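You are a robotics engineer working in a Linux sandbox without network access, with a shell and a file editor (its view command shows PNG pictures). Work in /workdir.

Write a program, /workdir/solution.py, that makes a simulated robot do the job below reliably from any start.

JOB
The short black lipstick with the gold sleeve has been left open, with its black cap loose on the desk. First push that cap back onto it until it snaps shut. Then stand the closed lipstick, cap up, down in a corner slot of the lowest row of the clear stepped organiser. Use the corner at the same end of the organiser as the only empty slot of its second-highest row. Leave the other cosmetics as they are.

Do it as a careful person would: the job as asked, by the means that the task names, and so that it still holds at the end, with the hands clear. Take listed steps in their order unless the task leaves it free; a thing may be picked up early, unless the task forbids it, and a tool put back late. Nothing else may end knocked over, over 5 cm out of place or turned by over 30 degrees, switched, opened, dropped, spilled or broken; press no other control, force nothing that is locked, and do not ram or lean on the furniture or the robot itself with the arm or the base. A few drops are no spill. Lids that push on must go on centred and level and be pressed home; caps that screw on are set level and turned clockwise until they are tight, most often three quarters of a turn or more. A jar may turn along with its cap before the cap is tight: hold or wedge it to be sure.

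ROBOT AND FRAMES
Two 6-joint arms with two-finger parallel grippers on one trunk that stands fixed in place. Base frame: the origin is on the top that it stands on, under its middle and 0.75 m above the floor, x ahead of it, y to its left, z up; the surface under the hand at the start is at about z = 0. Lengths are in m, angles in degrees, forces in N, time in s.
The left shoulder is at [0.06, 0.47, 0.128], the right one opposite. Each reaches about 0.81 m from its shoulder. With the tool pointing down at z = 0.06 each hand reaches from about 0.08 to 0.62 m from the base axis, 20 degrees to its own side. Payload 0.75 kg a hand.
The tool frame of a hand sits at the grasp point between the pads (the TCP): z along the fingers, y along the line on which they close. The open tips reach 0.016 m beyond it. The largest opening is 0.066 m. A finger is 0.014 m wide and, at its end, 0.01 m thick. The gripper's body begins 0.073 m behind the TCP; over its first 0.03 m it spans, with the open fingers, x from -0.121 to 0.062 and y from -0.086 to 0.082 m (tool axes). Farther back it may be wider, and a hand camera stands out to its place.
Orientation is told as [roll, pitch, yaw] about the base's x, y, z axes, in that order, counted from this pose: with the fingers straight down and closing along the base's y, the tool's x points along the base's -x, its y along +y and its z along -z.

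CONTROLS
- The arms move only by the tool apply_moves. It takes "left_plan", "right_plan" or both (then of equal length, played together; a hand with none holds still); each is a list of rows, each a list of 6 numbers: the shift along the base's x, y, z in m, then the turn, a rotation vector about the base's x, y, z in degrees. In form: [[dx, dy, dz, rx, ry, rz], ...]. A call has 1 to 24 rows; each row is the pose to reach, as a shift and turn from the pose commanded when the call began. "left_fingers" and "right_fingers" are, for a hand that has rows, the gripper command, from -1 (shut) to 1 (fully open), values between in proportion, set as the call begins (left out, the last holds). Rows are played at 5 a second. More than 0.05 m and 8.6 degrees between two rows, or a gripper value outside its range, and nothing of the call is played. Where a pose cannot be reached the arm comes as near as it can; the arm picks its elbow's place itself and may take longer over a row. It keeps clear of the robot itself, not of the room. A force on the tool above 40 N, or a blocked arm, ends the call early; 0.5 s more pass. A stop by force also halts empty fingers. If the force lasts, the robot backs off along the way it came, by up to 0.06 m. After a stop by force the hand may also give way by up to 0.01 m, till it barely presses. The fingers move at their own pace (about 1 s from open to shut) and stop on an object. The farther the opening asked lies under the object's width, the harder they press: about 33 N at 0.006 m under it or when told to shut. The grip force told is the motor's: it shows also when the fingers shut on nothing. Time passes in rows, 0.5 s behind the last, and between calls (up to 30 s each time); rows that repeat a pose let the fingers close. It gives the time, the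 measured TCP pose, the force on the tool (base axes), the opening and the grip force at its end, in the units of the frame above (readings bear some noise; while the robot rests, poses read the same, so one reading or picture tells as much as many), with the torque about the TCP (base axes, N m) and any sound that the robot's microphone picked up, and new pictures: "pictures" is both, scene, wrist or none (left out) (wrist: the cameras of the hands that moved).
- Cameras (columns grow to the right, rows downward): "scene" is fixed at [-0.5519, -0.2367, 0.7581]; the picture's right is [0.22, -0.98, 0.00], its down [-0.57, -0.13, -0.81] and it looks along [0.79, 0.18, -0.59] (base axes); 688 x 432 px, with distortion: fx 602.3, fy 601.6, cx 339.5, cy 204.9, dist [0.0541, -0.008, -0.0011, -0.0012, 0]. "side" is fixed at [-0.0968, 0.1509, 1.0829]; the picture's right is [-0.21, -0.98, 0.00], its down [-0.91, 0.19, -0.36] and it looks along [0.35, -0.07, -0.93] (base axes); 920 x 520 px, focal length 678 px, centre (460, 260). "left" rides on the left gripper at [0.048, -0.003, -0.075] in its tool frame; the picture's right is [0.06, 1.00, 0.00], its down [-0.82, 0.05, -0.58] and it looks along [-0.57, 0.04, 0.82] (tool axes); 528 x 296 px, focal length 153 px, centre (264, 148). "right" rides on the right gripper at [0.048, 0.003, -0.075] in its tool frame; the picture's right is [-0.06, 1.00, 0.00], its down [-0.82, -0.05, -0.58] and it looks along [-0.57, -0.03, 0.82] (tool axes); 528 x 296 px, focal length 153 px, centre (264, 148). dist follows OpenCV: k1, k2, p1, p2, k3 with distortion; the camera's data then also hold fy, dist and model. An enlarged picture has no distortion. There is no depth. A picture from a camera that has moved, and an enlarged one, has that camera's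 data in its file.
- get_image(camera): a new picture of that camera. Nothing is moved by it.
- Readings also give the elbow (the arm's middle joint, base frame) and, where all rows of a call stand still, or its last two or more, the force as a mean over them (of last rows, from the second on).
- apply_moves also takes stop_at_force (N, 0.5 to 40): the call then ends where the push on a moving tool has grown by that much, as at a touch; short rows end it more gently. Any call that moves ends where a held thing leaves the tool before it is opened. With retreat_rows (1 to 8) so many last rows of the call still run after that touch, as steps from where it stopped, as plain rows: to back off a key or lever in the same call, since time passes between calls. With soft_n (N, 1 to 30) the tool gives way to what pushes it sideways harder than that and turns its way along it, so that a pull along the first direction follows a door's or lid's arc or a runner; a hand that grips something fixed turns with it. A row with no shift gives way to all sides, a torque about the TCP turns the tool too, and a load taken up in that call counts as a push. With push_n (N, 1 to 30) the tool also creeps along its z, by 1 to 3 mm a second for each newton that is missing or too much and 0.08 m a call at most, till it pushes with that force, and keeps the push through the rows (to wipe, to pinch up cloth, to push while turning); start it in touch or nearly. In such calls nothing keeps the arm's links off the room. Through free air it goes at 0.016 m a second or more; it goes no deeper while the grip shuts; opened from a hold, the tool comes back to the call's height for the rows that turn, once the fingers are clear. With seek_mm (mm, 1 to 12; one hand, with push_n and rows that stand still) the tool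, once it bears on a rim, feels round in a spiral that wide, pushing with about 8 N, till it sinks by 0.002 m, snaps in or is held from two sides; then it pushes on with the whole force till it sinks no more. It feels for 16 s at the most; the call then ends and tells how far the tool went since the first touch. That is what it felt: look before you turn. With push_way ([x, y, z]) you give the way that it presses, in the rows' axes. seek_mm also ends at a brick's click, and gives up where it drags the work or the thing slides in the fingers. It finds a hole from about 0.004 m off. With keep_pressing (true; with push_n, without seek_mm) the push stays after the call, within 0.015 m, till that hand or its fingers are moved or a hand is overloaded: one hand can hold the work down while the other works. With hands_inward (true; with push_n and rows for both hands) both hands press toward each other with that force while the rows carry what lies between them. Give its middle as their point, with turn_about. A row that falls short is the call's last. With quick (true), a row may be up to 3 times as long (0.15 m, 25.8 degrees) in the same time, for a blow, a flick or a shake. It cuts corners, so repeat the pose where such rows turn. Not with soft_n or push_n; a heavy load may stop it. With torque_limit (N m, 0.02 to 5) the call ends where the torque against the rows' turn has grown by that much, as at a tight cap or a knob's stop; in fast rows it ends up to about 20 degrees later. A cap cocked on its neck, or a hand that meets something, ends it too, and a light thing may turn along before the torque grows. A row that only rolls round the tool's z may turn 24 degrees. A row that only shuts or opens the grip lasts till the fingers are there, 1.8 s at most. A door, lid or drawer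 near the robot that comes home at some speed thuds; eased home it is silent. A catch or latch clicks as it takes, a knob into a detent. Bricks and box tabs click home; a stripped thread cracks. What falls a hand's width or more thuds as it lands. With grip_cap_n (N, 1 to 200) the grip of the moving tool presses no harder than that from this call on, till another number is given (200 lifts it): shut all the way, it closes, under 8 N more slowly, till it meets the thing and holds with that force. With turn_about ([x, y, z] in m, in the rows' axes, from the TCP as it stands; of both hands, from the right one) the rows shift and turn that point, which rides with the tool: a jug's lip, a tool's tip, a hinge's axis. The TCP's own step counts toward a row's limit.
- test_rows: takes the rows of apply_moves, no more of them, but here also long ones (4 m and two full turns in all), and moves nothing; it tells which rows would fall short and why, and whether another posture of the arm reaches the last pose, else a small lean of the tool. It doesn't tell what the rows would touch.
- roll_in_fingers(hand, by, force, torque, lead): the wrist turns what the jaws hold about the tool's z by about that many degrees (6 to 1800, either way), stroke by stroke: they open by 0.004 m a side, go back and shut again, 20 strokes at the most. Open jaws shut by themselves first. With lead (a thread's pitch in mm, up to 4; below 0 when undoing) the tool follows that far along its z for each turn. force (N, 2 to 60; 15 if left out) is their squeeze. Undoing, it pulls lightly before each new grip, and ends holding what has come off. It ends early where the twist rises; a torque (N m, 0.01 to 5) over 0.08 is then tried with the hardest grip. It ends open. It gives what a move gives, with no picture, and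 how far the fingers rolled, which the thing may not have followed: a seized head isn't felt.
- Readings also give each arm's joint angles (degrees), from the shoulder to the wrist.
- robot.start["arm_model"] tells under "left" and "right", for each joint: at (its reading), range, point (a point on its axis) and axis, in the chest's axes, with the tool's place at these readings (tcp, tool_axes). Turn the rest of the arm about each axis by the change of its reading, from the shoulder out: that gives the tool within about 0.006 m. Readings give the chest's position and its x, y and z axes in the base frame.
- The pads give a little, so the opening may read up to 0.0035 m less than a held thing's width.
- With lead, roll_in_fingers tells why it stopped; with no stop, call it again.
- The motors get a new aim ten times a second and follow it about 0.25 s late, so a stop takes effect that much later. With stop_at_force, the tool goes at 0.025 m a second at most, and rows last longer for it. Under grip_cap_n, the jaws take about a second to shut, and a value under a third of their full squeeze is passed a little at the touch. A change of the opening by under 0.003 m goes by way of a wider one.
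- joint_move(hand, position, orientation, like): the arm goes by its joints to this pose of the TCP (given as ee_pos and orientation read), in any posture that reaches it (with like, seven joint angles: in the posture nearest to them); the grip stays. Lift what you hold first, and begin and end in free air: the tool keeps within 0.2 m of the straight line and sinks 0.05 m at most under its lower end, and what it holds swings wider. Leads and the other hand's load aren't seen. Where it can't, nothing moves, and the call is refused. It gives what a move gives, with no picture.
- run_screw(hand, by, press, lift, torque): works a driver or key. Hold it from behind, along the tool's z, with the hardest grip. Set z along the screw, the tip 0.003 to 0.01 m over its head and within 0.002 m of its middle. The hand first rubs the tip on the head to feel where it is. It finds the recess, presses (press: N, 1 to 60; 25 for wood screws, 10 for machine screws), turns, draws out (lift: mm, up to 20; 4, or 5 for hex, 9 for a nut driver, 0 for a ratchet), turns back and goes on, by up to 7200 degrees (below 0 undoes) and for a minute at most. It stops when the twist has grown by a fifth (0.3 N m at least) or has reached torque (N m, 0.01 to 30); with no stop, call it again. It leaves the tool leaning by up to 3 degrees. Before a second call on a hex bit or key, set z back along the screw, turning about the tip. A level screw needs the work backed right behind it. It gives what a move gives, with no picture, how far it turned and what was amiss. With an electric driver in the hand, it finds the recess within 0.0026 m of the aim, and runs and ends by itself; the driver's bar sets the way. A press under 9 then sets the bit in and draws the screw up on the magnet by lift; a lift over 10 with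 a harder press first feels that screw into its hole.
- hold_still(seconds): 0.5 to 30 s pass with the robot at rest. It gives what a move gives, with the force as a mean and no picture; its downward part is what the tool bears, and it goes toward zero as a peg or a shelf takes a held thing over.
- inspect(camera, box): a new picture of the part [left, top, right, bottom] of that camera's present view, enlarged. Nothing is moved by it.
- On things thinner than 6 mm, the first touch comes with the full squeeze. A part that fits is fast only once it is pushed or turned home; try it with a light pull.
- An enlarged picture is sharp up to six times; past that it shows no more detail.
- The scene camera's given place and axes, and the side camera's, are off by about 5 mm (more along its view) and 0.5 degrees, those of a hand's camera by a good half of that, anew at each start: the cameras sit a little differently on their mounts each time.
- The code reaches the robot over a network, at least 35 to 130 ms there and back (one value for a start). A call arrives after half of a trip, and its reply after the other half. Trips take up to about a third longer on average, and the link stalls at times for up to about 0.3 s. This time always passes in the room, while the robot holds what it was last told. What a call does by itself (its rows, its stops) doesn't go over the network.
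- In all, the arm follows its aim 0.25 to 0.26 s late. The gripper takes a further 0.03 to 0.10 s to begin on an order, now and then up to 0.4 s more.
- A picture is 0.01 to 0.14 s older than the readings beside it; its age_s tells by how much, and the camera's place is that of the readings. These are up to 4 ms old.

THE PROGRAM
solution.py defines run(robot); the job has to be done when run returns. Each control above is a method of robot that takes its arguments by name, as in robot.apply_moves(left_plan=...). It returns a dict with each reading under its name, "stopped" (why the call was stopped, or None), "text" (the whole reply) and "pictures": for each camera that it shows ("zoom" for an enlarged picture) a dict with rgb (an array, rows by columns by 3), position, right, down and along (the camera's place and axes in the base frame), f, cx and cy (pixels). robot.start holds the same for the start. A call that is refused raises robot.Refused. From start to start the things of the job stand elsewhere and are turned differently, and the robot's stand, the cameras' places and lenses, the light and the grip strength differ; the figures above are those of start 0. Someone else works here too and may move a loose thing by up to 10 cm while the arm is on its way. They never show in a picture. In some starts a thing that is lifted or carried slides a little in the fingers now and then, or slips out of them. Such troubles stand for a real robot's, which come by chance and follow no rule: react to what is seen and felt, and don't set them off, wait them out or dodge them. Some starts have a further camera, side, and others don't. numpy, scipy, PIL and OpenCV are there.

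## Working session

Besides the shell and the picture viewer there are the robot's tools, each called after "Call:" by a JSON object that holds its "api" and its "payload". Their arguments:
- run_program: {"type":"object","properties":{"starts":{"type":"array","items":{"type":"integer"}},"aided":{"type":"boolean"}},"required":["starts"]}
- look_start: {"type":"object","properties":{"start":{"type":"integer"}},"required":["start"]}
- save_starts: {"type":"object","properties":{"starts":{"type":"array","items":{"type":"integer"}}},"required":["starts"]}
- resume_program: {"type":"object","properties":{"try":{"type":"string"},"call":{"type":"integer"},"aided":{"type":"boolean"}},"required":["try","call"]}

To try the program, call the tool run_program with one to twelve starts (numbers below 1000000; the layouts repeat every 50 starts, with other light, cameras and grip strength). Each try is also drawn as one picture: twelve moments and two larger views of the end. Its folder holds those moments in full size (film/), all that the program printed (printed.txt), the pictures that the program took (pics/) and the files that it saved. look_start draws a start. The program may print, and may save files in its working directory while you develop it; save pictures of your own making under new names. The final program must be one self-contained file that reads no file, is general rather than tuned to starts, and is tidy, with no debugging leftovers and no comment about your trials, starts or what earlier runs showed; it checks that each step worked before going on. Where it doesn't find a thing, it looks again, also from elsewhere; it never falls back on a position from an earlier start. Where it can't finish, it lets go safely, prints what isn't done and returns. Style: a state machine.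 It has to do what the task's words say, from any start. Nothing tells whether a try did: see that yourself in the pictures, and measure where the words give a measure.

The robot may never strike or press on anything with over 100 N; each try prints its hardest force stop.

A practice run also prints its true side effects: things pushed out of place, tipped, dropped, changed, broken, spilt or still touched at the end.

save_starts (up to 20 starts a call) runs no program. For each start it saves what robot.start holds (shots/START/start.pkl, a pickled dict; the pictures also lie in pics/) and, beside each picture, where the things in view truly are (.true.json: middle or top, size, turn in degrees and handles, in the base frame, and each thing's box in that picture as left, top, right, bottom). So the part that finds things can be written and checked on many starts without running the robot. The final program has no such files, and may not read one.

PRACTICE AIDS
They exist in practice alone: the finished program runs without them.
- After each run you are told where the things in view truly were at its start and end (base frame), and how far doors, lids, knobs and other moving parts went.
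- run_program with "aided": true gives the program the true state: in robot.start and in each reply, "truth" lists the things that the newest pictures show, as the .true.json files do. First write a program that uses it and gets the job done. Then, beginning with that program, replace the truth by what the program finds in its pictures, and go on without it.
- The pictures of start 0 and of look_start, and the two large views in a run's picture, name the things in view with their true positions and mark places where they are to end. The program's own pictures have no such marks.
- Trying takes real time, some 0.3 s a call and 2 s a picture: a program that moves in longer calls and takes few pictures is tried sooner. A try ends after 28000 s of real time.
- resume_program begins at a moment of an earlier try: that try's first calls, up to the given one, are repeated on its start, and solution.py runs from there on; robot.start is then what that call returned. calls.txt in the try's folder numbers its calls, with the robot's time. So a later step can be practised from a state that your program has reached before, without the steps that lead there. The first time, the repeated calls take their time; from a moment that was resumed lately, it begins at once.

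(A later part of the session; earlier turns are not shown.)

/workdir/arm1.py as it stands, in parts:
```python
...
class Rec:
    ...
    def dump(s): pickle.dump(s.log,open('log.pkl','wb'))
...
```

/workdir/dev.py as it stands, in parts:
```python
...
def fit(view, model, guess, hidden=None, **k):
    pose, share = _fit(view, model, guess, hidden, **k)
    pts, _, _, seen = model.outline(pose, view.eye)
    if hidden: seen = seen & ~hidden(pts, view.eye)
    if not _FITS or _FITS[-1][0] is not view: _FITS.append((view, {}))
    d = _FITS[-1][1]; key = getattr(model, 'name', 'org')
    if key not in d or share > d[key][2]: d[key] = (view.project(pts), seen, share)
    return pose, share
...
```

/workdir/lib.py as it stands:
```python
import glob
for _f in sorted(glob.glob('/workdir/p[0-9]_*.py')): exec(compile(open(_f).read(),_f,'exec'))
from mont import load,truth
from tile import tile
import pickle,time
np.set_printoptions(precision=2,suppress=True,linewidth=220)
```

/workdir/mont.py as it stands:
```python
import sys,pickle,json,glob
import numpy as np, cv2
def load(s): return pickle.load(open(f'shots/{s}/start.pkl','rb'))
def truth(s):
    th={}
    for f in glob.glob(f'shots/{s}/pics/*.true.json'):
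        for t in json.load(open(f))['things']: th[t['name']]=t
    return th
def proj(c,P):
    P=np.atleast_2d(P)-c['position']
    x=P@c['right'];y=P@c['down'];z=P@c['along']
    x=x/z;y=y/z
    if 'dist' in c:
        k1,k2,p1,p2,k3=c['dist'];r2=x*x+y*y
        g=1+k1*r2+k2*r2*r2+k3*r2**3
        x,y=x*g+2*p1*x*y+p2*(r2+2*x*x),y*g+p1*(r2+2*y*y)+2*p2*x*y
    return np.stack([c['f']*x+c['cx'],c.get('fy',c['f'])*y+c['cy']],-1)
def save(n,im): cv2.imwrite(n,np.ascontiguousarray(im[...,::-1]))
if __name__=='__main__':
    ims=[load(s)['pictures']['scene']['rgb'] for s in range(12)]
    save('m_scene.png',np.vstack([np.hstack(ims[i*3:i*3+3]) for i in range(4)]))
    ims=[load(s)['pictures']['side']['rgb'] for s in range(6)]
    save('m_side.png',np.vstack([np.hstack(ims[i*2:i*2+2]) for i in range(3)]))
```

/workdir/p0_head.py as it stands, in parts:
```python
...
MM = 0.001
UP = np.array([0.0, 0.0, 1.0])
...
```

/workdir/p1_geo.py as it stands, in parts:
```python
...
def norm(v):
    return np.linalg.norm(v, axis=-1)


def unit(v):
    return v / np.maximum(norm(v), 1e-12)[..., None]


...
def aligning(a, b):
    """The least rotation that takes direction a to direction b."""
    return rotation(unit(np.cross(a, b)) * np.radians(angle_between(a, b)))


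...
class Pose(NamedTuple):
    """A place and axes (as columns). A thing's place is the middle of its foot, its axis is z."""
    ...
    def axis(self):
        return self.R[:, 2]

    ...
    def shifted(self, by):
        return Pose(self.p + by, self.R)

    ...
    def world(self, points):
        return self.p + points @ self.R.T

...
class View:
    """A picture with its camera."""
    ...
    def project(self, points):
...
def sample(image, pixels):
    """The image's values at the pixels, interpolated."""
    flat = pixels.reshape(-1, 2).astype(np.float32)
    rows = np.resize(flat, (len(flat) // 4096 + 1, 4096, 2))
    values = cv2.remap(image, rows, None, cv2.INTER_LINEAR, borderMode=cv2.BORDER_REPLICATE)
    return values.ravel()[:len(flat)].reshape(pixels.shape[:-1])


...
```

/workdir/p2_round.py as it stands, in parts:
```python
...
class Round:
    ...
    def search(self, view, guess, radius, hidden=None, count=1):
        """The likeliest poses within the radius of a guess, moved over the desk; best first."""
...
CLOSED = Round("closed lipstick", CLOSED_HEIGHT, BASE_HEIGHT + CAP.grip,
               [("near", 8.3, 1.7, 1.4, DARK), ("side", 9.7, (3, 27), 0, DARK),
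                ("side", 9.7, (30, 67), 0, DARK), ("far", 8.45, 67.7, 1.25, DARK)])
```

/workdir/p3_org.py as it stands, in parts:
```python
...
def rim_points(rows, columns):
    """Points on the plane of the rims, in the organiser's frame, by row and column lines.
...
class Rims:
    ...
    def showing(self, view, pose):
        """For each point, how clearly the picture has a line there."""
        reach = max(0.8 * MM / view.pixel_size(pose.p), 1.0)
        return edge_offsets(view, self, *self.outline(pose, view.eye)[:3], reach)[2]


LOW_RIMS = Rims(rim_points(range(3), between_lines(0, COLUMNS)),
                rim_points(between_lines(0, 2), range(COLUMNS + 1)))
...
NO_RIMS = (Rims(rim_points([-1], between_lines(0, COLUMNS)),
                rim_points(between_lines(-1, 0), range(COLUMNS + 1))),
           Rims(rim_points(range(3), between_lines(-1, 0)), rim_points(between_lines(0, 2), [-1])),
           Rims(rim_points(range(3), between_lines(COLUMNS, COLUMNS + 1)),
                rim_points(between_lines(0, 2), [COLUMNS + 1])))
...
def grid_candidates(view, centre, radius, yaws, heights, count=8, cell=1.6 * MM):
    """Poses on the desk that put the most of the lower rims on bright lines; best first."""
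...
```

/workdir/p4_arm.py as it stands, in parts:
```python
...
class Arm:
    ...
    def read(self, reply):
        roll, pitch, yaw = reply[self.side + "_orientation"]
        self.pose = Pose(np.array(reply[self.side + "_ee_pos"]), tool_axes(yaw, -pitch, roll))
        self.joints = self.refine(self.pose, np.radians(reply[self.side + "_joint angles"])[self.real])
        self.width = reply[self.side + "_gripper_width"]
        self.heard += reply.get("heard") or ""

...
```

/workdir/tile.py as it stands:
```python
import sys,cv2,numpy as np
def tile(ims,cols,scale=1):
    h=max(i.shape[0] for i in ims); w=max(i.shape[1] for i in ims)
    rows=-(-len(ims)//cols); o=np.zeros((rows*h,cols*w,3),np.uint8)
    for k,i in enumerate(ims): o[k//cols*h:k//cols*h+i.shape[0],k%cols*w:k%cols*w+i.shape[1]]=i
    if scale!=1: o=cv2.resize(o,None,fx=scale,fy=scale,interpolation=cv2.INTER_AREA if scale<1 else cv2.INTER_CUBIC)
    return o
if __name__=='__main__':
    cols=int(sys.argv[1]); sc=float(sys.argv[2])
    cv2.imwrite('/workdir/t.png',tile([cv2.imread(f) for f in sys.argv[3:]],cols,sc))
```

```bash
cd /workdir && cat > o5.py <<'E'
from lib import *
V=pickle.load(open('orgviews2.pkl','rb'))
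for k in (17,18,23,24,25,26,27,22):
    d,i,p,r,c=V[k]; rough=Pose(*r); view=View(p)
    yaws = rough.heading + np.arange(-9, 10, 3)
    print(d,i)
    for g in grid_candidates(view,rough.p,0.05,yaws,(-0.01,0,0.01),count=12):
        pose,share=fit(view,LOW_RIMS,g,None,slack=3*MM,tilt=5)
        no=[rims.showing(view, pose).mean() for rims in NO_RIMS]
        print('   ',(g.p-rough.p)*1000,'%.0f'%g.heading,'->',(pose.p-rough.p)*1000,np.degrees(pose.axis[:2]),'%.1f'%pose.heading,'share %.2f'%share,np.array(no))
E
time python3 o5.py
```

```text
runs/022_start7 4
    [ 25.6 -20.8  10. ] 0 -> [ 29.87 -21.25   8.06] [-2.17  1.58] -0.8 share 0.93 [0.98 0.   0.  ]
    [  3.2 -20.8 -10. ] 0 -> [  2.53 -21.18  -3.74] [1.62 1.49] -0.9 share 0.97 [0.03 0.   0.  ]
    [ 25.6 -46.4  10. ] 0 -> [ 29.52 -47.09   8.73] [-2.3   1.48] -0.7 share 0.78 [0.83 0.02 0.9 ]
    [ -1.6 -44.8   0. ] 0 -> [  2.77 -47.37  -3.96] [1.23 2.22] -1.3 share 0.84 [0.05 0.   0.83]
    [25.6  4.8 10. ] 0 -> [30.17  4.63  7.41] [-1.98  1.41] -0.8 share 0.79 [0.85 0.86 0.  ]
    [  3.2   4.8 -10. ] 0 -> [ 7.03  4.56 -8.56] [-4.75  1.51] -0.8 share 0.82 [0.01 0.82 0.  ]
    [  4.8 -48.  -10. ] 3 -> [  5.56 -47.63  -6.84] [-3.15  2.38] -1.1 share 0.82 [0.01 0.01 0.79]
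    [  3.2  30.4 -10. ] 0 -> [ 7.37 30.61 -9.08] [-4.7   1.05] -0.6 share 0.69 [0.01 0.82 0.01]
    [ 32.  -49.6   0. ] 3 -> [ 29.78 -47.11   8.5 ] [-2.75  1.46] -0.7 share 0.78 [0.82 0.02 0.9 ]
    [30.4 30.4  0. ] 0 -> [26.29 30.36  5.26] [-0.62  1.72] -0.8 share 0.35 [0.59 0.43 0.  ]
    [44.8  6.4 10. ] -3 -> [39.81  4.57 12.82] [-1.95  1.45] -0.7 share 0.50 [0.46 0.27 0.  ]
    [ 44.8 -20.8  10. ] -3 -> [ 45.56 -21.27  17.15] [-1.22  1.58] -0.7 share 0.57 [0.53 0.08 0.  ]
runs/022_start7 6
    [ 27.2 -20.8  10. ] 0 -> [ 30.94 -22.16   9.66] [-2.15  1.52] -0.8 share 0.88 [0.74 0.01 0.  ]
    [  6.4 -22.4 -10. ] 0 -> [  2.32 -21.94  -0.55] [5.49 1.21] -1.0 share 0.98 [0.03 0.02 0.01]
    [  0.  -46.4   0. ] 0 -> [  2.03 -47.82  -0.08] [5.39 1.31] -1.1 share 0.84 [0.02 0.   0.97]
    [27.2  4.8 10. ] 0 -> [31.18  3.73  9.11] [-1.86  1.34] -0.8 share 0.77 [0.55 0.69 0.  ]
    [ 27.2 -46.4  10. ] 0 -> [ 30.7  -48.04  10.19] [-2.39  1.52] -0.8 share 0.76 [0.67 0.   0.81]
    [  6.4   3.2 -10. ] 0 -> [ 2.68  3.9  -1.1 ] [5.5  1.32] -1.0 share 0.85 [0.03 0.85 0.02]
    [ 17.6 -22.4   0. ] 0 -> [ 16.4  -22.01   4.24] [1.23 1.3 ] -0.9 share 0.69 [0.27 0.   0.  ]
    [  6.4 -49.6 -10. ] 3 -> [  2.22 -47.85  -0.34] [5.12 1.33] -1.1 share 0.84 [0.05 0.   0.97]
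    [ 33.6 -24.    0. ] 3 -> [ 31.09 -22.17   9.51] [-2.35  1.48] -0.8 share 0.88 [0.75 0.01 0.  ]
    [  6.4  28.8 -10. ] 0 -> [ 3.06 29.75 -1.75] [5.41 1.12] -0.8 share 0.70 [0.03 0.95 0.  ]
    [27.2 30.4 10. ] 0 -> [31.59 29.58  8.5 ] [-1.91  1.31] -0.8 share 0.62 [0.48 0.86 0.02]
    [0.  6.4 0. ] -3 -> [ 2.5   3.91 -0.87] [5.75 1.36] -1.1 share 0.85 [0.03 0.85 0.02]
runs/023_start15 8
    [22.4  9.6 10. ] 0 -> [25.65  9.37 11.22] [-2.04 -0.62] 0.2 share 0.91 [0.96 0.08 0.12]
    [-4.8  9.6  0. ] 0 -> [-6.31  9.5  -1.4 ] [ 2.61 -0.9 ] 0.3 share 0.61 [0.02 0.   0.05]
    [ -4.8 -16.    0. ] 0 -> [ -6.13 -16.39  -1.96] [ 2.47 -0.69] 0.2 share 0.51 [0.03 0.1  0.5 ]
    [ 22.4 -16.   10. ] 0 -> [ 25.85 -16.59  10.83] [-2.11 -0.23] 0.1 share 0.78 [0.83 0.02 0.87]
    [22.4 35.2 10. ] 0 -> [25.39 35.26 11.58] [-1.69 -0.7 ] 0.2 share 0.78 [0.81 0.93 0.  ]
    [-4.8 35.2  0. ] 0 -> [-6.33 35.31 -1.1 ] [ 2.4  -0.82] 0.3 share 0.53 [0.03 0.55 0.  ]
    [ -4.8 -41.6   0. ] 0 -> [ -6.16 -42.16  -2.18] [ 2.72 -0.92] 0.2 share 0.44 [0.02 0.05 0.53]
    [ 22.4 -41.6  10. ] 0 -> [ 26.06 -42.56  10.56] [-2.38  0.08] -0.0 share 0.64 [0.69 0.   0.81]
    [  1.6 -19.2 -10. ] 3 -> [  2.02 -16.47  -4.52] [-4.01 -0.52] 0.1 share 0.82 [0.09 0.02 0.78]
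    [-20.8 -16.  -10. ] 0 -> [-22.13 -16.83  -9.82] [ 1.83 -0.14] 0.5 share 0.29 [0.08 0.04 0.23]
    [-20.8   9.6 -10. ] 0 -> [-22.24   9.25  -9.76] [ 1.59 -0.66] 0.6 share 0.33 [0.05 0.02 0.  ]
    [  1.6 -44.8 -10. ] 3 -> [  1.55 -42.83  -4.23] [-2.89  0.57] -0.2 share 0.69 [0.11 0.   0.77]
runs/023_start15 10
    [22.4  9.6 10. ] 0 -> [25.08  9.43 12.06] [-1.73 -0.75] 0.3 share 0.91 [0.67 0.   0.  ]
    [-4.8  9.6  0. ] 0 -> [-3.93  9.49  2.59] [ 6.62 -1.02] 0.5 share 0.99 [0.06 0.   0.  ]
    [ 22.4 -16.   10. ] 0 -> [ 25.43 -16.48  11.49] [-1.98 -0.58] 0.2 share 0.78 [0.42 0.   0.75]
    [ -4.8 -16.    0. ] 0 -> [ -3.57 -16.4    1.86] [ 6.35 -0.71] 0.2 share 0.84 [0.08 0.08 0.89]
    [22.4 35.2 10. ] 0 -> [24.79 35.28 12.51] [-1.51 -0.73] 0.3 share 0.76 [0.46 0.91 0.  ]
    [-4.8 35.2  0. ] 0 -> [-4.12 35.33  3.07] [ 6.58 -1.08] 0.6 share 0.84 [0.06 0.89 0.  ]
    [ 22.4 -41.6  10. ] 0 -> [ 25.62 -42.27  11.2 ] [-2.21 -0.93] 0.5 share 0.64 [0.36 0.08 0.79]
    [ -4.8 -41.6   0. ] 0 -> [ -3.16 -42.33   1.03] [ 5.67 -0.3 ] -0.2 share 0.70 [0.12 0.   0.88]
    [  1.6 -19.2 -10. ] 3 -> [ -3.02 -16.4    0.95] [ 4.25 -0.82] 0.4 share 0.84 [0.08 0.08 0.74]
    [9.6 9.6 0. ] 0 -> [5.18 9.51 4.15] [ 1.32 -1.03] 0.4 share 0.56 [0.21 0.01 0.  ]
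    [  1.6 -44.8 -10. ] 3 -> [ -2.51 -42.4    0.1 ] [ 4.39 -0.3 ] -0.1 share 0.70 [0.07 0.   0.88]
    [-22.4 -16.  -10. ] 0 -> [-21.73 -16.12  -8.45] [ 2.12 -0.93] 0.1 share 0.43 [0.08 0.08 0.28]
runs/023_start15 13
    [24.  0. 10.] -0 -> [27.14  0.18 11.5 ] [-1.76 -0.62] 0.2 share 0.89 [0.98 0.   0.08]
    [-1.6  0.   0. ] -0 -> [-0.49  0.23  0.18] [ 2.38 -0.87] 0.4 share 0.96 [0.04 0.   0.  ]
    [ -3.2 -25.6   0. ] -0 -> [ -4.34 -25.55  -2.07] [ 2.05 -0.89] 0.2 share 0.52 [0.02 0.06 0.5 ]
    [ 24.  -25.6  10. ] -0 -> [ 27.33 -25.77  11.05] [-1.8  -0.32] 0.1 share 0.76 [0.85 0.02 0.82]
    [24.  25.6 10. ] -0 -> [27.04 26.13 11.83] [-1.72 -0.9 ] 0.2 share 0.76 [0.85 0.94 0.  ]
    [-3.2 25.6  0. ] -0 -> [-4.67 26.11 -0.98] [ 2.12 -0.95] 0.4 share 0.53 [0.01 0.56 0.  ]
    [-19.2 -25.6 -10. ] -0 -> [-20.82 -26.15  -8.25] [2.44 1.07] -0.3 share 0.31 [0.06 0.   0.24]
    [ -3.2 -49.6   0. ] -3 -> [  1.97 -52.3   -3.17] [-0.34  1.06] -0.5 share 0.68 [0.01 0.05 0.61]
    [ 16. -24.   0.] -3 -> [ 16.02 -25.49   7.08] [ 0.54 -0.68] -0.0 share 0.59 [0.31 0.02 0.61]
    [-19.2   0.  -10. ] -0 -> [-20.43   0.38  -9.22] [ 1.83 -1.04] 0.3 share 0.33 [0.05 0.   0.  ]
    [ 30.4 -28.8   0. ] 3 -> [ 27.57 -25.77  10.83] [-2.2  -0.37] 0.1 share 0.76 [0.83 0.02 0.82]
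    [  1.6  49.6 -10. ] 3 -> [ 3.45 52.34 -3.36] [-4.12 -1.38] 0.3 share 0.67 [0.   0.74 0.  ]
runs/023_start17 7
    [ 22.4 -17.6  10. ] 3 -> [ 16.23 -16.54  11.92] [4.24 1.94] 0.4 share 0.99 [0.02 0.   0.  ]
    [22.4  9.6 10. ] 3 -> [20.22  9.4  12.1 ] [2.03 1.74] 0.6 share 0.39 [0.02 0.41 0.  ]
    [ 24.  -43.2  10. ] 3 -> [ 16.72 -42.45  12.45] [4.05 2.18] 0.2 share 0.84 [0.01 0.01 0.97]
    [20.8 35.2 10. ] 3 -> [15.55 35.22 10.43] [4.85 1.2 ] 1.0 share 0.68 [0.02 0.81 0.04]
    [ -9.6 -17.6  10. ] 3 -> [-12.74 -17.04   4.5 ] [9.94 1.87] 0.2 share 0.62 [0.05 0.19 0.  ]
    [ -9.6 -41.6  10. ] -0 -> [-12.46 -42.96   5.24] [9.97 2.28] -0.1 share 0.56 [0.04 0.07 0.56]
    [ 28.8 -12.8   0. ] 3 -> [ 19.6  -16.24   7.69] [0.48 0.18] 1.6 share 0.88 [0.06 0.06 0.  ]
    [-11.2   8.   10. ] 3 -> [-13.1    8.85   3.84] [10.16  1.54] 0.4 share 0.53 [0.   0.56 0.  ]
    [  9.6 -14.4  10. ] -3 -> [ 11.83 -16.63   9.04] [2.45 1.86] 0.5 share 0.59 [0.04 0.02 0.  ]
    [ 30.4 -40.    0. ] 3 -> [ 22.63 -42.62   5.49] [-3.28  1.43] 0.9 share 0.74 [0.05 0.18 0.73]
    [27.2 38.4  0. ] 3 -> [20.38 35.3  10.97] [1.41 1.57] 0.6 share 0.34 [0.02 0.39 0.  ]
    [27.2 14.4  0. ] -0 -> [16.32  9.28 10.61] [3.76 1.93] 0.4 share 0.84 [0.   0.79 0.  ]
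runs/023_start17 9
    [ 25.6 -16.   10. ] 3 -> [ 23.32 -16.63  14.26] [1.68 1.86] 0.6 share 0.56 [0.1  0.   0.12]
    [25.6  9.6 10. ] 3 -> [23.08  9.23 13.37] [1.42 1.68] 0.7 share 0.49 [0.1  0.45 0.  ]
    [ 27.2 -44.8  10. ] 3 -> [ 23.67 -42.5   15.04] [1.67 2.03] 0.5 share 0.49 [0.11 0.03 0.43]
    [24.  35.2 10. ] 3 -> [22.83 35.14 12.57] [1.33 1.43] 0.8 share 0.42 [0.1  0.43 0.01]
    [ -8.  -17.6  10. ] 3 -> [ -2.98 -17.74   2.83] [2.99 2.05] 1.1 share 0.44 [0.03 0.08 0.04]
    [ -8.  -43.2  10. ] 3 -> [ -2.77 -46.26   1.76] [0.98 3.72] 3.5 share 0.35 [0.02 0.   0.2 ]
    [-9.6  8.  10. ] 3 -> [-3.65  8.51  1.79] [2.84 1.79] 0.7 share 0.39 [0.01 0.29 0.  ]
    [  4.8 -14.4  10. ] -3 -> [  4.65 -17.08   4.16] [0.24 1.83] 0.6 share 0.68 [0.08 0.06 0.02]
    [ 33.6 -12.8   0. ] 3 -> [ 33.93 -13.93   0.82] [ 2.75 -3.69] 5.2 share 0.37 [0.11 0.   0.12]
    [32.  12.8  0. ] 3 -> [31.97 11.95  2.31] [ 2.49 -3.96] 5.2 share 0.34 [0.09 0.13 0.  ]
    [ 35.2 -40.    0. ] 3 -> [ 38.49 -39.63  -3.75] [ 3.01 -0.39] 2.2 share 0.29 [0.08 0.   0.05]
    [32.  38.4  0. ] 3 -> [23.27 35.13 12.14] [0.62 1.5 ] 0.8 share 0.43 [0.09 0.43 0.  ]
runs/023_start14 5
    [-11.2 -12.8  10. ] 3 -> [-15.36 -11.5    7.32] [ 7.47 -0.34] 2.0 share 0.85 [0.01 0.03 0.  ]
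    [-11.2 -38.4  10. ] 3 -> [-13.52 -37.58   5.69] [6.14 0.37] 1.6 share 0.84 [0.04 0.   0.66]
    [-12.8  14.4  10. ] 3 -> [-11.1   14.63   1.62] [-1.27 -0.78] 2.0 share 0.77 [0.   0.78 0.  ]
    [-12.8  40.   10. ] 3 -> [-12.14  40.7    2.22] [-1.07 -1.34] 2.1 share 0.64 [0.   0.79 0.04]
    [-36.8 -38.4   0. ] 3 -> [-39.27 -39.43  -5.08] [4.86 3.23] 0.5 share 0.49 [0.06 0.02 0.42]
    [-38.4 -12.8   0. ] 3 -> [-34.54 -12.01 -11.05] [-4.56 -0.74] 1.9 share 0.60 [0.01 0.05 0.  ]
    [-32. -16.  10.] 9 -> [-31.47 -13.1    5.33] [-2.79 -4.35] 9.3 share 0.24 [0.07 0.01 0.  ]
    [-38.4  12.8   0. ] 3 -> [-35.38  13.93 -10.78] [-4.65 -0.96] 1.9 share 0.50 [0.01 0.57 0.  ]
    [25.6 -6.4  0. ] 3 -> [ 14.97 -10.51  14.47] [-0.14 -0.75] 2.0 share 0.90 [0.66 0.   0.04]
    [ -1.6 -19.2 -10. ] 3 -> [-10.04 -11.36   0.95] [-1.42 -0.47] 1.9 share 0.88 [0.   0.04 0.  ]
    [-20.8  -4.8  10. ] -9 -> [-19.24  -5.69   6.68] [0.22 2.59] -8.1 share 0.22 [0.08 0.08 0.  ]
    [ 28.8 -32.    0. ] 0 -> [ 31.1  -32.09  -5.73] [ 1.48 -0.13] 1.5 share 0.29 [0.1  0.   0.08]
real	0m5.147s
user	0m4.917s
sys	0m0.399s
```

```bash
cd /workdir && cat > o6.py <<'E'
from lib import *
V=pickle.load(open('orgviews2.pkl','rb'))
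def find2(view, centre, radius, yaws, heights=(0.0,), tilt=0.1, hidden=None, in_view=0.9):
    res=[]
    for guess,shift in product(grid_candidates(view, centre, radius, yaws, heights),(0,3,-3)):
        pose, share = fit(view, LOW_RIMS, guess.shifted(shift*MM*guess.R[:,0]), hidden, slack=3 * MM, tilt=tilt)
        merit = share - 0.5 * max(rims.showing(view, pose).mean() for rims in NO_RIMS)
        res.append((merit,pose))
    res.sort(key=lambda e:-e[0])
    second=next((m for m,p in res if norm(p.p-res[0][1].p)>15*MM),0)
    return res[0][1],res[0][0],second
def tint(view,rgb,org,row,col):
    pts=org.world(rim_points(row+np.linspace(0.1,0.55,10),col+np.linspace(0.2,0.8,12)))
    px=view.project(pts)
    return np.stack([np.log(sample(cv2.GaussianBlur(rgb[...,k].copy(),(0,0),1),px)+12) for k in range(3)],-1)
fits=[]
for k,(d,i,p,r,c) in enumerate(V):
    rough=Pose(*r); view=View(p); rgb=np.asarray(p['rgb'],np.float32)
    yaws = rough.heading + np.arange(-9, 10, 3)
    org,m,s=find2(view,rough.p,0.05,yaws,(-0.01,0,0.01),5)
    fits.append((org.p,org.R))
    ch=[];br=[]
    for col in range(6):
        ref=np.median(tint(view,rgb,org,1,col),0)
        dd=tint(view,rgb,org,2,col)-ref
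        ch.append(np.percentile(np.ptp(dd,axis=1),75)); br.append(np.percentile(np.abs(dd.mean(1)),75))
    print(k,d[5:],i,'%.2f %.2f'%(m,s),np.degrees(org.axis[:2]),np.array(ch),np.array(br))
pickle.dump(fits,open('orgfits.pkl','wb'))
E
time python3 o6.py
```

```text
0 018_start0 4 0.97 0.60 [0.85 1.68] [0.02 0.33 0.25 0.27 0.14 0.18] [0.12 0.48 0.47 0.38 0.21 0.21]
1 019_start16 4 0.94 0.56 [5.57 0.57] [0.01 0.32 0.23 0.27 0.13 0.17] [0.06 0.53 0.52 0.43 0.24 0.2 ]
2 019_start23 7 0.95 0.61 [ 3.56 -0.07] [0.01 0.32 0.27 0.29 0.14 0.19] [0.09 0.52 0.5  0.38 0.2  0.2 ]
3 019_start24 4 0.91 0.53 [ 0.46 -1.69] [0.02 0.34 0.25 0.27 0.14 0.16] [0.14 0.51 0.49 0.38 0.2  0.2 ]
4 019_start3 7 0.93 0.44 [-4.65 -2.32] [0.01 0.33 0.25 0.27 0.13 0.16] [0.1  0.45 0.43 0.34 0.21 0.2 ]
5 019_start35 4 0.94 0.67 [ 6.41 -0.71] [0.01 0.33 0.24 0.25 0.14 0.18] [0.09 0.48 0.43 0.35 0.19 0.17]
6 019_start38 7 0.92 0.49 [-2.88 -1.53] [0.01 0.33 0.25 0.26 0.12 0.15] [0.07 0.45 0.45 0.37 0.2  0.2 ]
7 021_start22 7 0.86 0.61 [5.2  0.29] [0.02 0.33 0.23 0.26 0.15 0.19] [0.16 0.45 0.42 0.32 0.19 0.2 ]
8 021_start23 7 0.97 0.63 [ 3.5  -0.04] [0.01 0.32 0.26 0.29 0.14 0.18] [0.1  0.52 0.5  0.38 0.21 0.19]
9 021_start24 4 0.93 0.53 [ 0.58 -1.68] [0.01 0.33 0.25 0.28 0.13 0.17] [0.14 0.53 0.5  0.39 0.2  0.21]
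10 021_start3 7 0.95 0.43 [-4.73 -2.32] [0.01 0.33 0.24 0.27 0.13 0.16] [0.11 0.46 0.42 0.34 0.2  0.21]
11 022_start1 4 0.88 0.47 [-1.95 -1.05] [0.01 0.34 0.28 0.28 0.15 0.19] [0.06 0.55 0.56 0.46 0.24 0.22]
12 022_start10 4 0.85 0.53 [-0.89 -1.35] [0.01 0.32 0.2  0.22 0.11 0.15] [0.05 0.52 0.43 0.32 0.18 0.18]
13 022_start11 4 0.93 0.62 [ 2.21 -0.12] [0.02 0.32 0.21 0.23 0.14 0.16] [0.12 0.32 0.32 0.26 0.21 0.25]
14 022_start2 8 0.93 0.50 [-3.43 -0.66] [0.01 0.3  0.23 0.25 0.12 0.15] [0.08 0.69 0.61 0.51 0.25 0.21]
15 022_start4 4 0.92 0.59 [ 5.38 -0.18] [0.01 0.31 0.25 0.26 0.14 0.18] [0.07 0.59 0.57 0.51 0.27 0.21]
16 022_start5 7 0.93 0.52 [-0.96 -0.9 ] [0.02 0.33 0.26 0.27 0.14 0.16] [0.1  0.49 0.47 0.37 0.18 0.19]
17 022_start7 4 0.96 0.50 [1.62 1.49] [0.02 0.33 0.27 0.28 0.13 0.16] [0.09 0.62 0.54 0.44 0.21 0.2 ]
18 022_start7 6 0.97 0.51 [5.49 1.21] [0.02 0.34 0.29 0.29 0.16 0.2 ] [0.07 0.57 0.54 0.43 0.23 0.19]
19 022_start8 4 0.96 0.66 [-6.14 -0.  ] [0.02 0.32 0.25 0.27 0.14 0.19] [0.19 0.48 0.46 0.35 0.19 0.19]
20 023_start12 4 0.97 0.61 [0.62 1.5 ] [0.02 0.33 0.25 0.26 0.14 0.17] [0.08 0.34 0.36 0.26 0.17 0.19]
21 023_start13 7 0.90 0.64 [2.74 0.78] [0.02 0.34 0.27 0.28 0.16 0.2 ] [0.16 0.51 0.5  0.34 0.19 0.21]
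22 023_start14 5 0.87 0.63 [-1.09 -0.54] [0.01 0.33 0.28 0.29 0.14 0.19] [0.08 0.48 0.51 0.39 0.21 0.19]
23 023_start15 8 0.91 0.45 [-4.04 -0.7 ] [0.01 0.33 0.2  0.23 0.12 0.16] [0.09 0.51 0.43 0.35 0.2  0.2 ]
24 023_start15 10 0.96 0.58 [ 6.6  -1.02] [0.01 0.33 0.24 0.26 0.14 0.18] [0.06 0.49 0.42 0.36 0.19 0.18]
25 023_start15 13 0.94 0.45 [ 2.38 -0.87] [0.01 0.32 0.2  0.22 0.12 0.15] [0.09 0.5  0.43 0.37 0.21 0.19]
26 023_start17 7 0.99 0.53 [4.01 2.02] [0.01 0.34 0.27 0.29 0.15 0.2 ] [0.08 0.48 0.47 0.37 0.19 0.19]
27 023_start17 9 0.97 0.64 [5.59 2.  ] [0.01 0.34 0.3  0.3  0.17 0.21] [0.09 0.43 0.45 0.35 0.19 0.19]
28 023_start18 4 0.97 0.53 [4.62 1.98] [0.01 0.3  0.23 0.26 0.13 0.17] [0.07 0.63 0.56 0.5  0.26 0.2 ]
29 023_start19 7 0.94 0.45 [-3.09 -0.76] [0.01 0.34 0.27 0.29 0.14 0.19] [0.11 0.55 0.49 0.37 0.21 0.21]
30 023_start19 9 0.96 0.68 [ 5.06 -0.66] [0.02 0.35 0.31 0.32 0.17 0.21] [0.09 0.51 0.48 0.41 0.2  0.2 ]
31 023_start20 4 0.88 0.56 [ 5.68 -0.96] [0.01 0.33 0.24 0.26 0.11 0.14] [0.07 0.39 0.42 0.32 0.17 0.15]
32 023_start21 7 0.90 0.56 [-0.07 -2.02] [0.04 0.33 0.24 0.26 0.13 0.18] [0.09 0.47 0.48 0.38 0.22 0.21]
33 023_start25 7 0.92 0.53 [-2.49  0.63] [0.01 0.32 0.25 0.27 0.13 0.16] [0.06 0.58 0.57 0.44 0.24 0.21]
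34 023_start6 4 0.96 0.51 [0.57 1.44] [0.01 0.32 0.24 0.26 0.13 0.15] [0.08 0.62 0.56 0.46 0.22 0.2 ]
35 023_start9 5 0.89 0.59 [ 3.63 -1.45] [0.01 0.33 0.29 0.29 0.15 0.19] [0.1  0.55 0.52 0.41 0.22 0.18]
real	0m30.418s
user	0m29.241s
sys	0m1.348s
```

```bash
cd /workdir && cat > o7.py <<'E'
from lib import *
import re
ims=[]
for d in sorted(glob.glob('runs/02[123]_start*')):
    L=pickle.load(open(d+'/log.pkl','rb')); notes=open(d+'/notes.txt').read().split('\n')
    l=[x for x in notes if 'find_slot_again' in x][-1]
    n=int(re.match(r'#(\d+)',l).group(1)); col=int(re.search(r'col (\d)',l).group(1))
    p=np.array(re.search(r'P\[(.*?)\]',l).group(1).split(),float)*MM; ax=np.radians(np.array(re.search(r'ax\[(.*?)\]',l).group(1).split(),float))
    pic=L[n][2]['pictures']['zoom']; view=View(pic)
    slot=Pose(p,aligning(UP,unit(np.r_[ax,1])))
    lip,sh=fit(view,CLOSED,slot,slack=4*MM)
    so=[x for x in notes if 'slot_offset' in x]
    axs=[re.search(r'ax\[(.*?)\]',x).group(1).split()[0] for x in [y for y in notes if 'find_slot_again' in y][:1]+so[:1]+so[-1:]]
    print(d[5:],'org',np.degrees(ax),'lip-org',np.degrees(lip.axis[:2]-slot.axis[:2]),(lip.p-slot.p)*1000,'%.2f'%sh,axs, re.search(r'tilt (\[.*?\])',so[-1]).group(1))
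    n2=int(re.match(r'#(\d+)',so[0]).group(1))
    if len(ims)<6: ims.append(cv2.resize(np.asarray(L[n2][2]['pictures']['zoom']['rgb'])[...,::-1],None,fx=1.7,fy=1.7,interpolation=cv2.INTER_CUBIC))
cv2.imwrite('t.png',tile(ims,2))
E
python3 o7.py
```

```text
021_start22 org [ 2.6 -0.8] lip-org [-1.96  1.14] [-0.38 -0.46  3.39] 0.88 ['2.1', '4.3', '4.9'] [1.  3.1]
021_start23 org [ 2.1 -0.5] lip-org [-1.76  0.81] [-0.71 -0.62  1.56] 0.84 ['2.4', '3.4', '4.'] [2.3 3.6]
021_start24 org [ 5.6 -3. ] lip-org [-2.95  1.72] [-0.17 -0.11  1.62] 0.77 ['6.7', '6.8', '7.3'] [3.5 2.7]
021_start3 org [ 0.2 -2.9] lip-org [-1.8   0.95] [-0.75 -0.08  1.82] 0.81 ['1.9', '1.9', '3.'] [2.9 3.8]
022_start1 org [ 4.9 -3.1] lip-org [-1.93  0.94] [-1.52 -0.33  2.91] 0.80 ['6.7', '6.1', '7.'] [4.6 3. ]
022_start10 org [ 4.9 -3. ] lip-org [-1.6   0.76] [-1.21 -0.21  1.94] 0.84 ['6.8', '6.3', '7.1'] [3.8 3.5]
022_start11 org [ 0.7 -0.6] lip-org [-2.98  1.14] [ 0.56 -0.15  1.73] 0.85 ['-0.6', '1.6', '2.1'] [0.6 3.5]
022_start2 org [ 2.3 -1.4] lip-org [-1.94  0.73] [-0.95 -0.26  1.6 ] 0.81 ['4.', '3.9', '4.4'] [3.8 2.7]
022_start4 org [ 3.2 -1.4] lip-org [-1.81  0.98] [-0.47 -0.11  1.9 ] 0.85 ['3.1', '4.6', '5.2'] [1.8 2.8]
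022_start5 org [ 3.6 -1.7] lip-org [-2.15  0.94] [0.19 0.26 0.34] 0.83 ['4.8', '4.9', '5.2'] [2.1 2.6]
022_start7 org [1. 1.] lip-org [-2.31  0.79] [-0.62 -1.15  1.5 ] 0.81 ['0.5', '2.3', '2.9'] [1.1 4. ]
022_start8 org [-0.8 -0.3] lip-org [-3.27  1.2 ] [-1.23 -0.2   4.3 ] 0.77 ['0.3', '0.5', '1.6'] [3.5 3.5]
023_start12 org [-0.5  1. ] lip-org [-2.46  0.42] [ 0.12 -0.88 -0.45] 0.84 ['-1.3', '-0.2', '1.1'] [1.4 3.1]
023_start13 org [1.3 0.4] lip-org [-2.6   0.96] [-0.73 -0.36  2.38] 0.84 ['0.9', '2.3', '3.'] [1.8 2.6]
023_start14 org [ 5.6 -2.4] lip-org [-1.52  0.65] [-1.53 -0.63  0.72] 0.85 ['5.', '6.7', '7.4'] [2.1 2.1]
023_start15 org [ 1.2 -1.4] lip-org [-2.13  0.95] [-0.66  0.33  2.  ] 0.88 ['1.5', '2.8', '3.4'] [2.  2.8]
023_start17 org [3.5 3.1] lip-org [-3.85 -0.8 ] [0.55 1.56 1.43] 0.90 ['3.9', '3.4', '3.4'] [1.8 3.3]
023_start18 org [2.9 1.1] lip-org [-2.58  0.87] [0.7  0.42 1.06] 0.84 ['1.5', '3.6', '4.5'] [0.7 2.9]
023_start19 org [ 3.2 -1.5] lip-org [-2.93  0.92] [ 0.32 -0.17  1.77] 0.88 ['1.5', '3.6', '4.4'] [0.5 4. ]
023_start20 org [ 3.  -2.4] lip-org [-1.89  1.16] [-0.7  -0.03  1.68] 0.82 ['5.1', '5.1', '5.5'] [2.7 2.8]
023_start21 org [ 4.5 -3.2] lip-org [-2.89  2.33] [ 0.32 -0.43  2.86] 0.85 ['6.3', '6.', '6.6'] [2.7 2.6]
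023_start25 org [ 2.9 -0.5] lip-org [-1.38  0.77] [-1.16 -0.29  1.13] 0.77 ['4.5', '4.7', '5.5'] [3. 3.]
023_start6 org [2.3 0.6] lip-org [-2.7   0.78] [-0.6  -1.36  1.53] 0.82 ['1.2', '2.8', '3.8'] [2.  2.8]
023_start9 org [ 1.7 -2. ] lip-org [-1.93  0.81] [-0.38  0.28  1.67] 0.84 ['1.7', '3.', '3.6'] [2.3 2.9]
```

View /workdir/t.png

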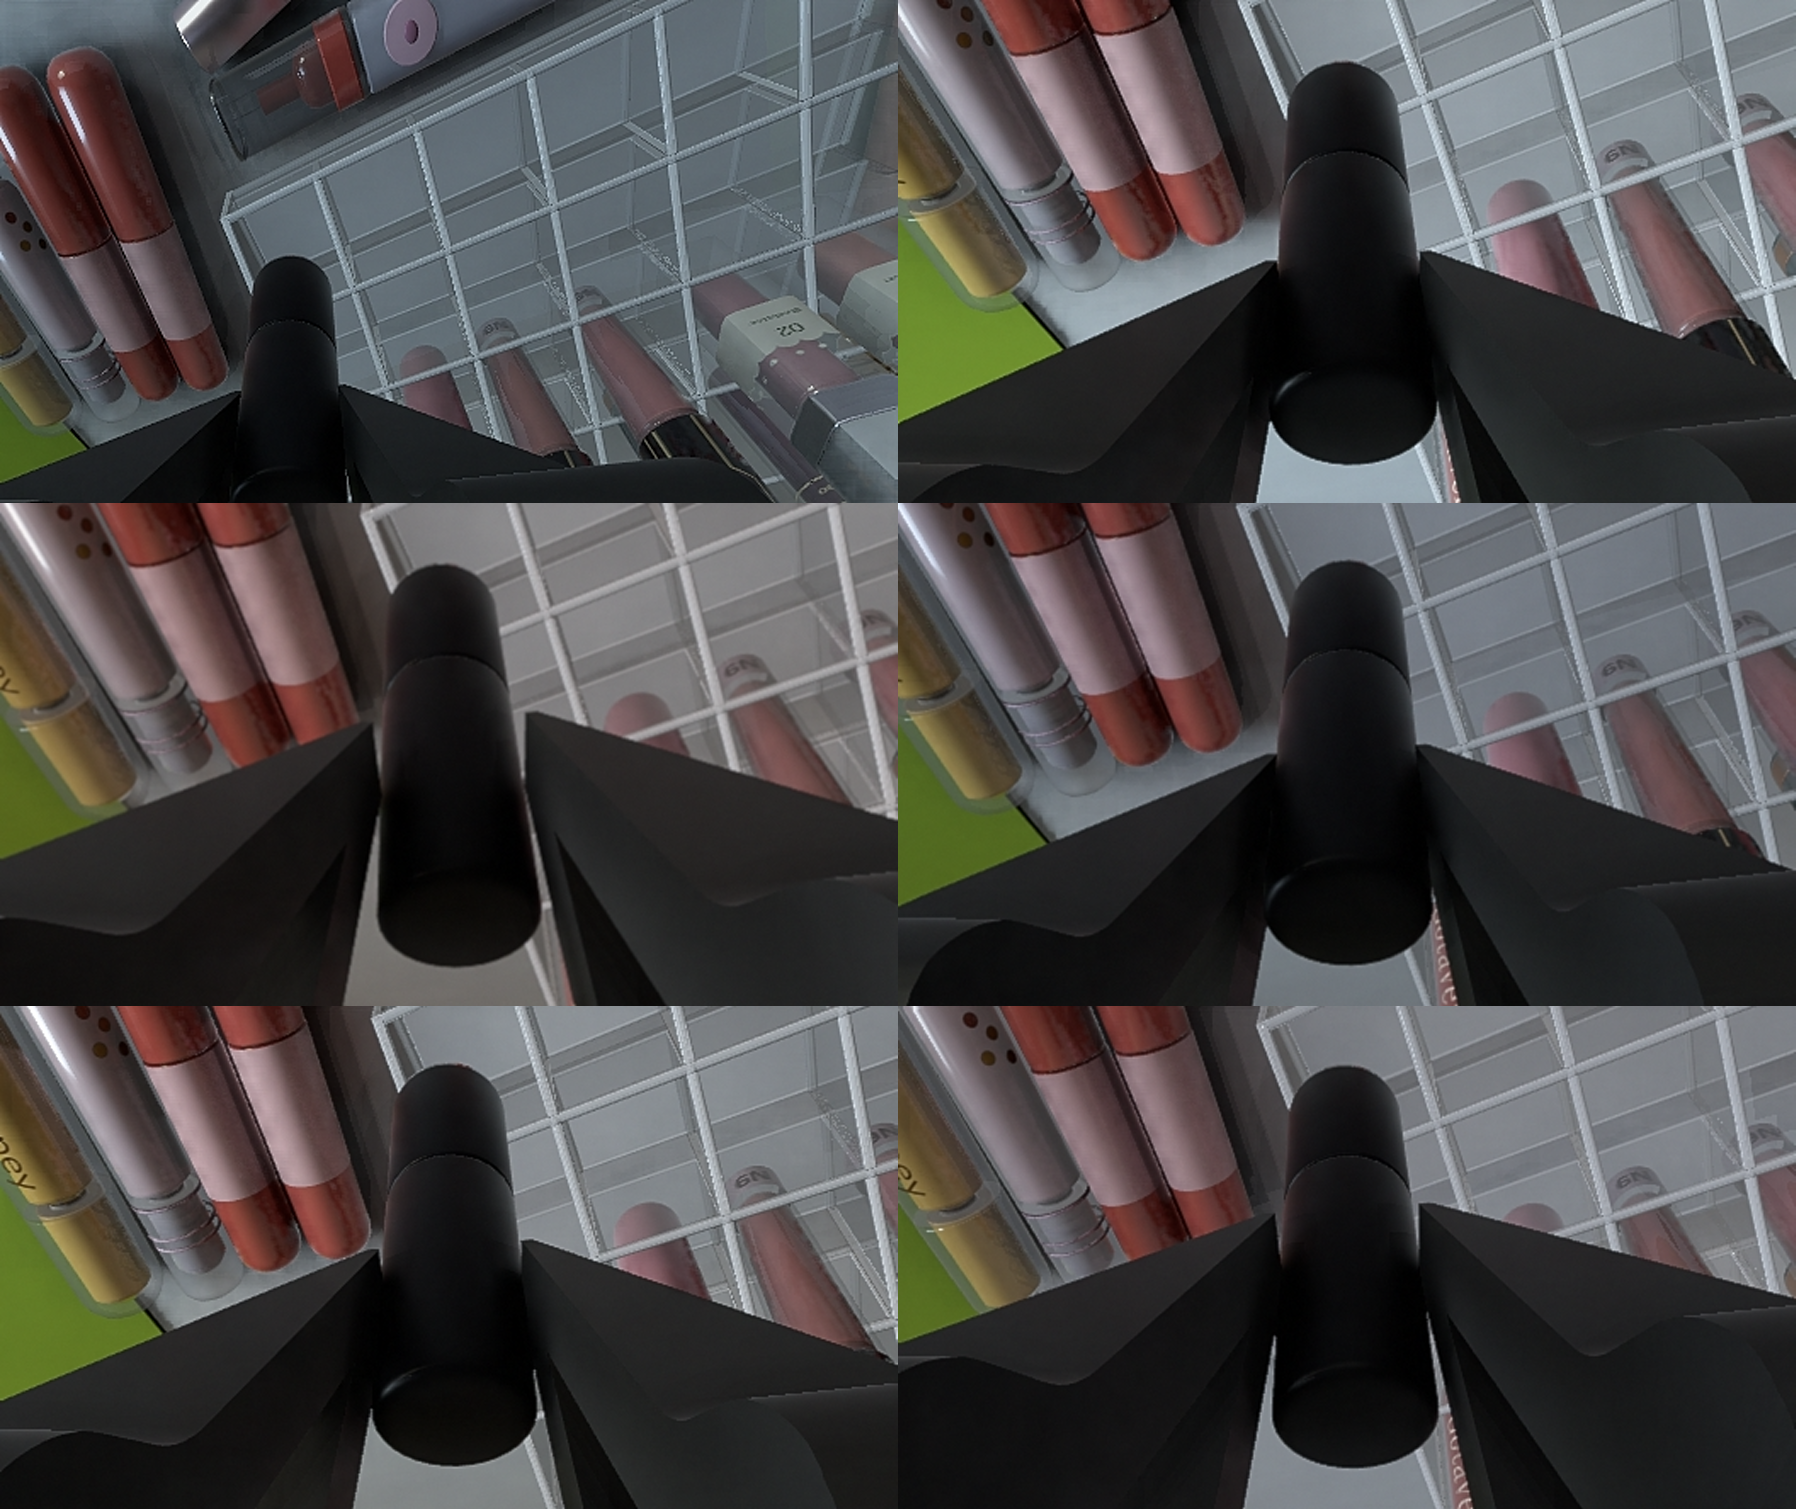

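```bash
cd /workdir && cat sl.py; python3 sl.py 018 019 021 022 023 | cut -c1-220
```

```text
import sys,glob,re,numpy as np
for d in sorted(sum([glob.glob(f'runs/{a}_start*') for a in sys.argv[1:]],[])):
    out=[]
    for l in open(d+'/notes.txt'):
        m=re.match(r'#(\d+) t=(\d+) (grip|measure_load).*held P\[(.*?)\] ax\[(.*?)\]',l)
        if m:
            p=np.array(m[4].split(),float); a=np.array(m[5].split(),float); r=np.radians(a[0]); 
            out.append(('G' if m[3]=='grip' else '')+'%.0f/%.0f'%(p[2]*np.cos(r)-p[0]*r,-a[0]))
    print(d[5:].ljust(12),' '.join(out))
018_start0   G33/14 33/14 33/14 34/15 33/14 34/14 63/15 63/15 63/16 63/15
019_start16  G33/15 33/14 33/15 61/15 61/15 61/15
019_start23  
019_start24  G33/14 33/14 33/14 61/13 60/13 61/14 60/13 60/13 60/13 60/13 60/13 60/13 60/13 60/13 60/13
019_start3   G50/15 50/15 50/15
019_start35  G33/15 32/14 33/14 62/15 62/15 62/16
019_start38  G32/14 32/14 32/14 61/15 61/15 61/15
021_start22  G33/14 33/14 34/14 62/15 62/15
021_start23  G25/15 26/15 26/16 G33/15 32/14 32/14 60/15 61/15 61/15 61/15
021_start24  G34/15 33/14 33/14 61/15 61/15 61/16 61/16 61/16 61/15 61/16 61/16
021_start3   G32/15 33/15 32/14 61/14 61/14 62/15 62/15 62/15
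022_start1   G34/14 34/14 34/14 62/15 62/15 63/17
022_start10  G33/14 32/14 32/14 59/14 60/15 60/15
022_start11  G34/15 33/14 33/14 62/15 62/15 62/15
022_start2   G33/14 33/14 33/14 61/15 61/15 61/15 62/16
022_start4   G33/14 33/14 33/13 61/15 61/15 61/15 62/16
022_start5   G33/15 33/15 33/14 61/16 61/16 61/16 61/16 61/16 61/16
022_start7   G34/15 36/18 34/15 62/15 62/15 63/16 63/16 63/16 63/16
022_start8   G33/15 32/14 32/14 61/15 61/15 61/16 61/16
023_start12  G32/15 31/14 31/14 60/15 60/15 60/15 60/15 60/15
023_start13  G33/14 32/13 32/14 60/15 61/15 61/15 61/16
023_start14  G32/15 32/14 32/15 60/15 60/15 60/16 61/16 61/16
023_start15  G34/14 33/14 33/14 61/15 62/15
023_start17  G32/15 32/14 32/14 60/15 60/16 60/16 60/16 60/16 60/16 60/16 60/16 60/16 61/16
023_start18  G33/15 32/14 32/14 60/15 60/15 61/15 61/15 61/15 61/16 61/16
023_start19  G34/14 35/17 33/14 61/15 61/15
023_start20  G33/14 32/13 32/13 60/15 60/15 60/15 60/15 60/15
023_start21  G33/14 33/14 32/13 61/15 61/15 62/16 62/16 61/15 61/15 61/15
023_start25  G34/14 33/14 33/14 62/15 62/15 62/15 62/15 62/16
023_start6   G33/15 32/14 32/14 60/15 60/15 61/16 62/16
023_start9   G33/14 33/14 33/14 61/15 61/15 62/16
```

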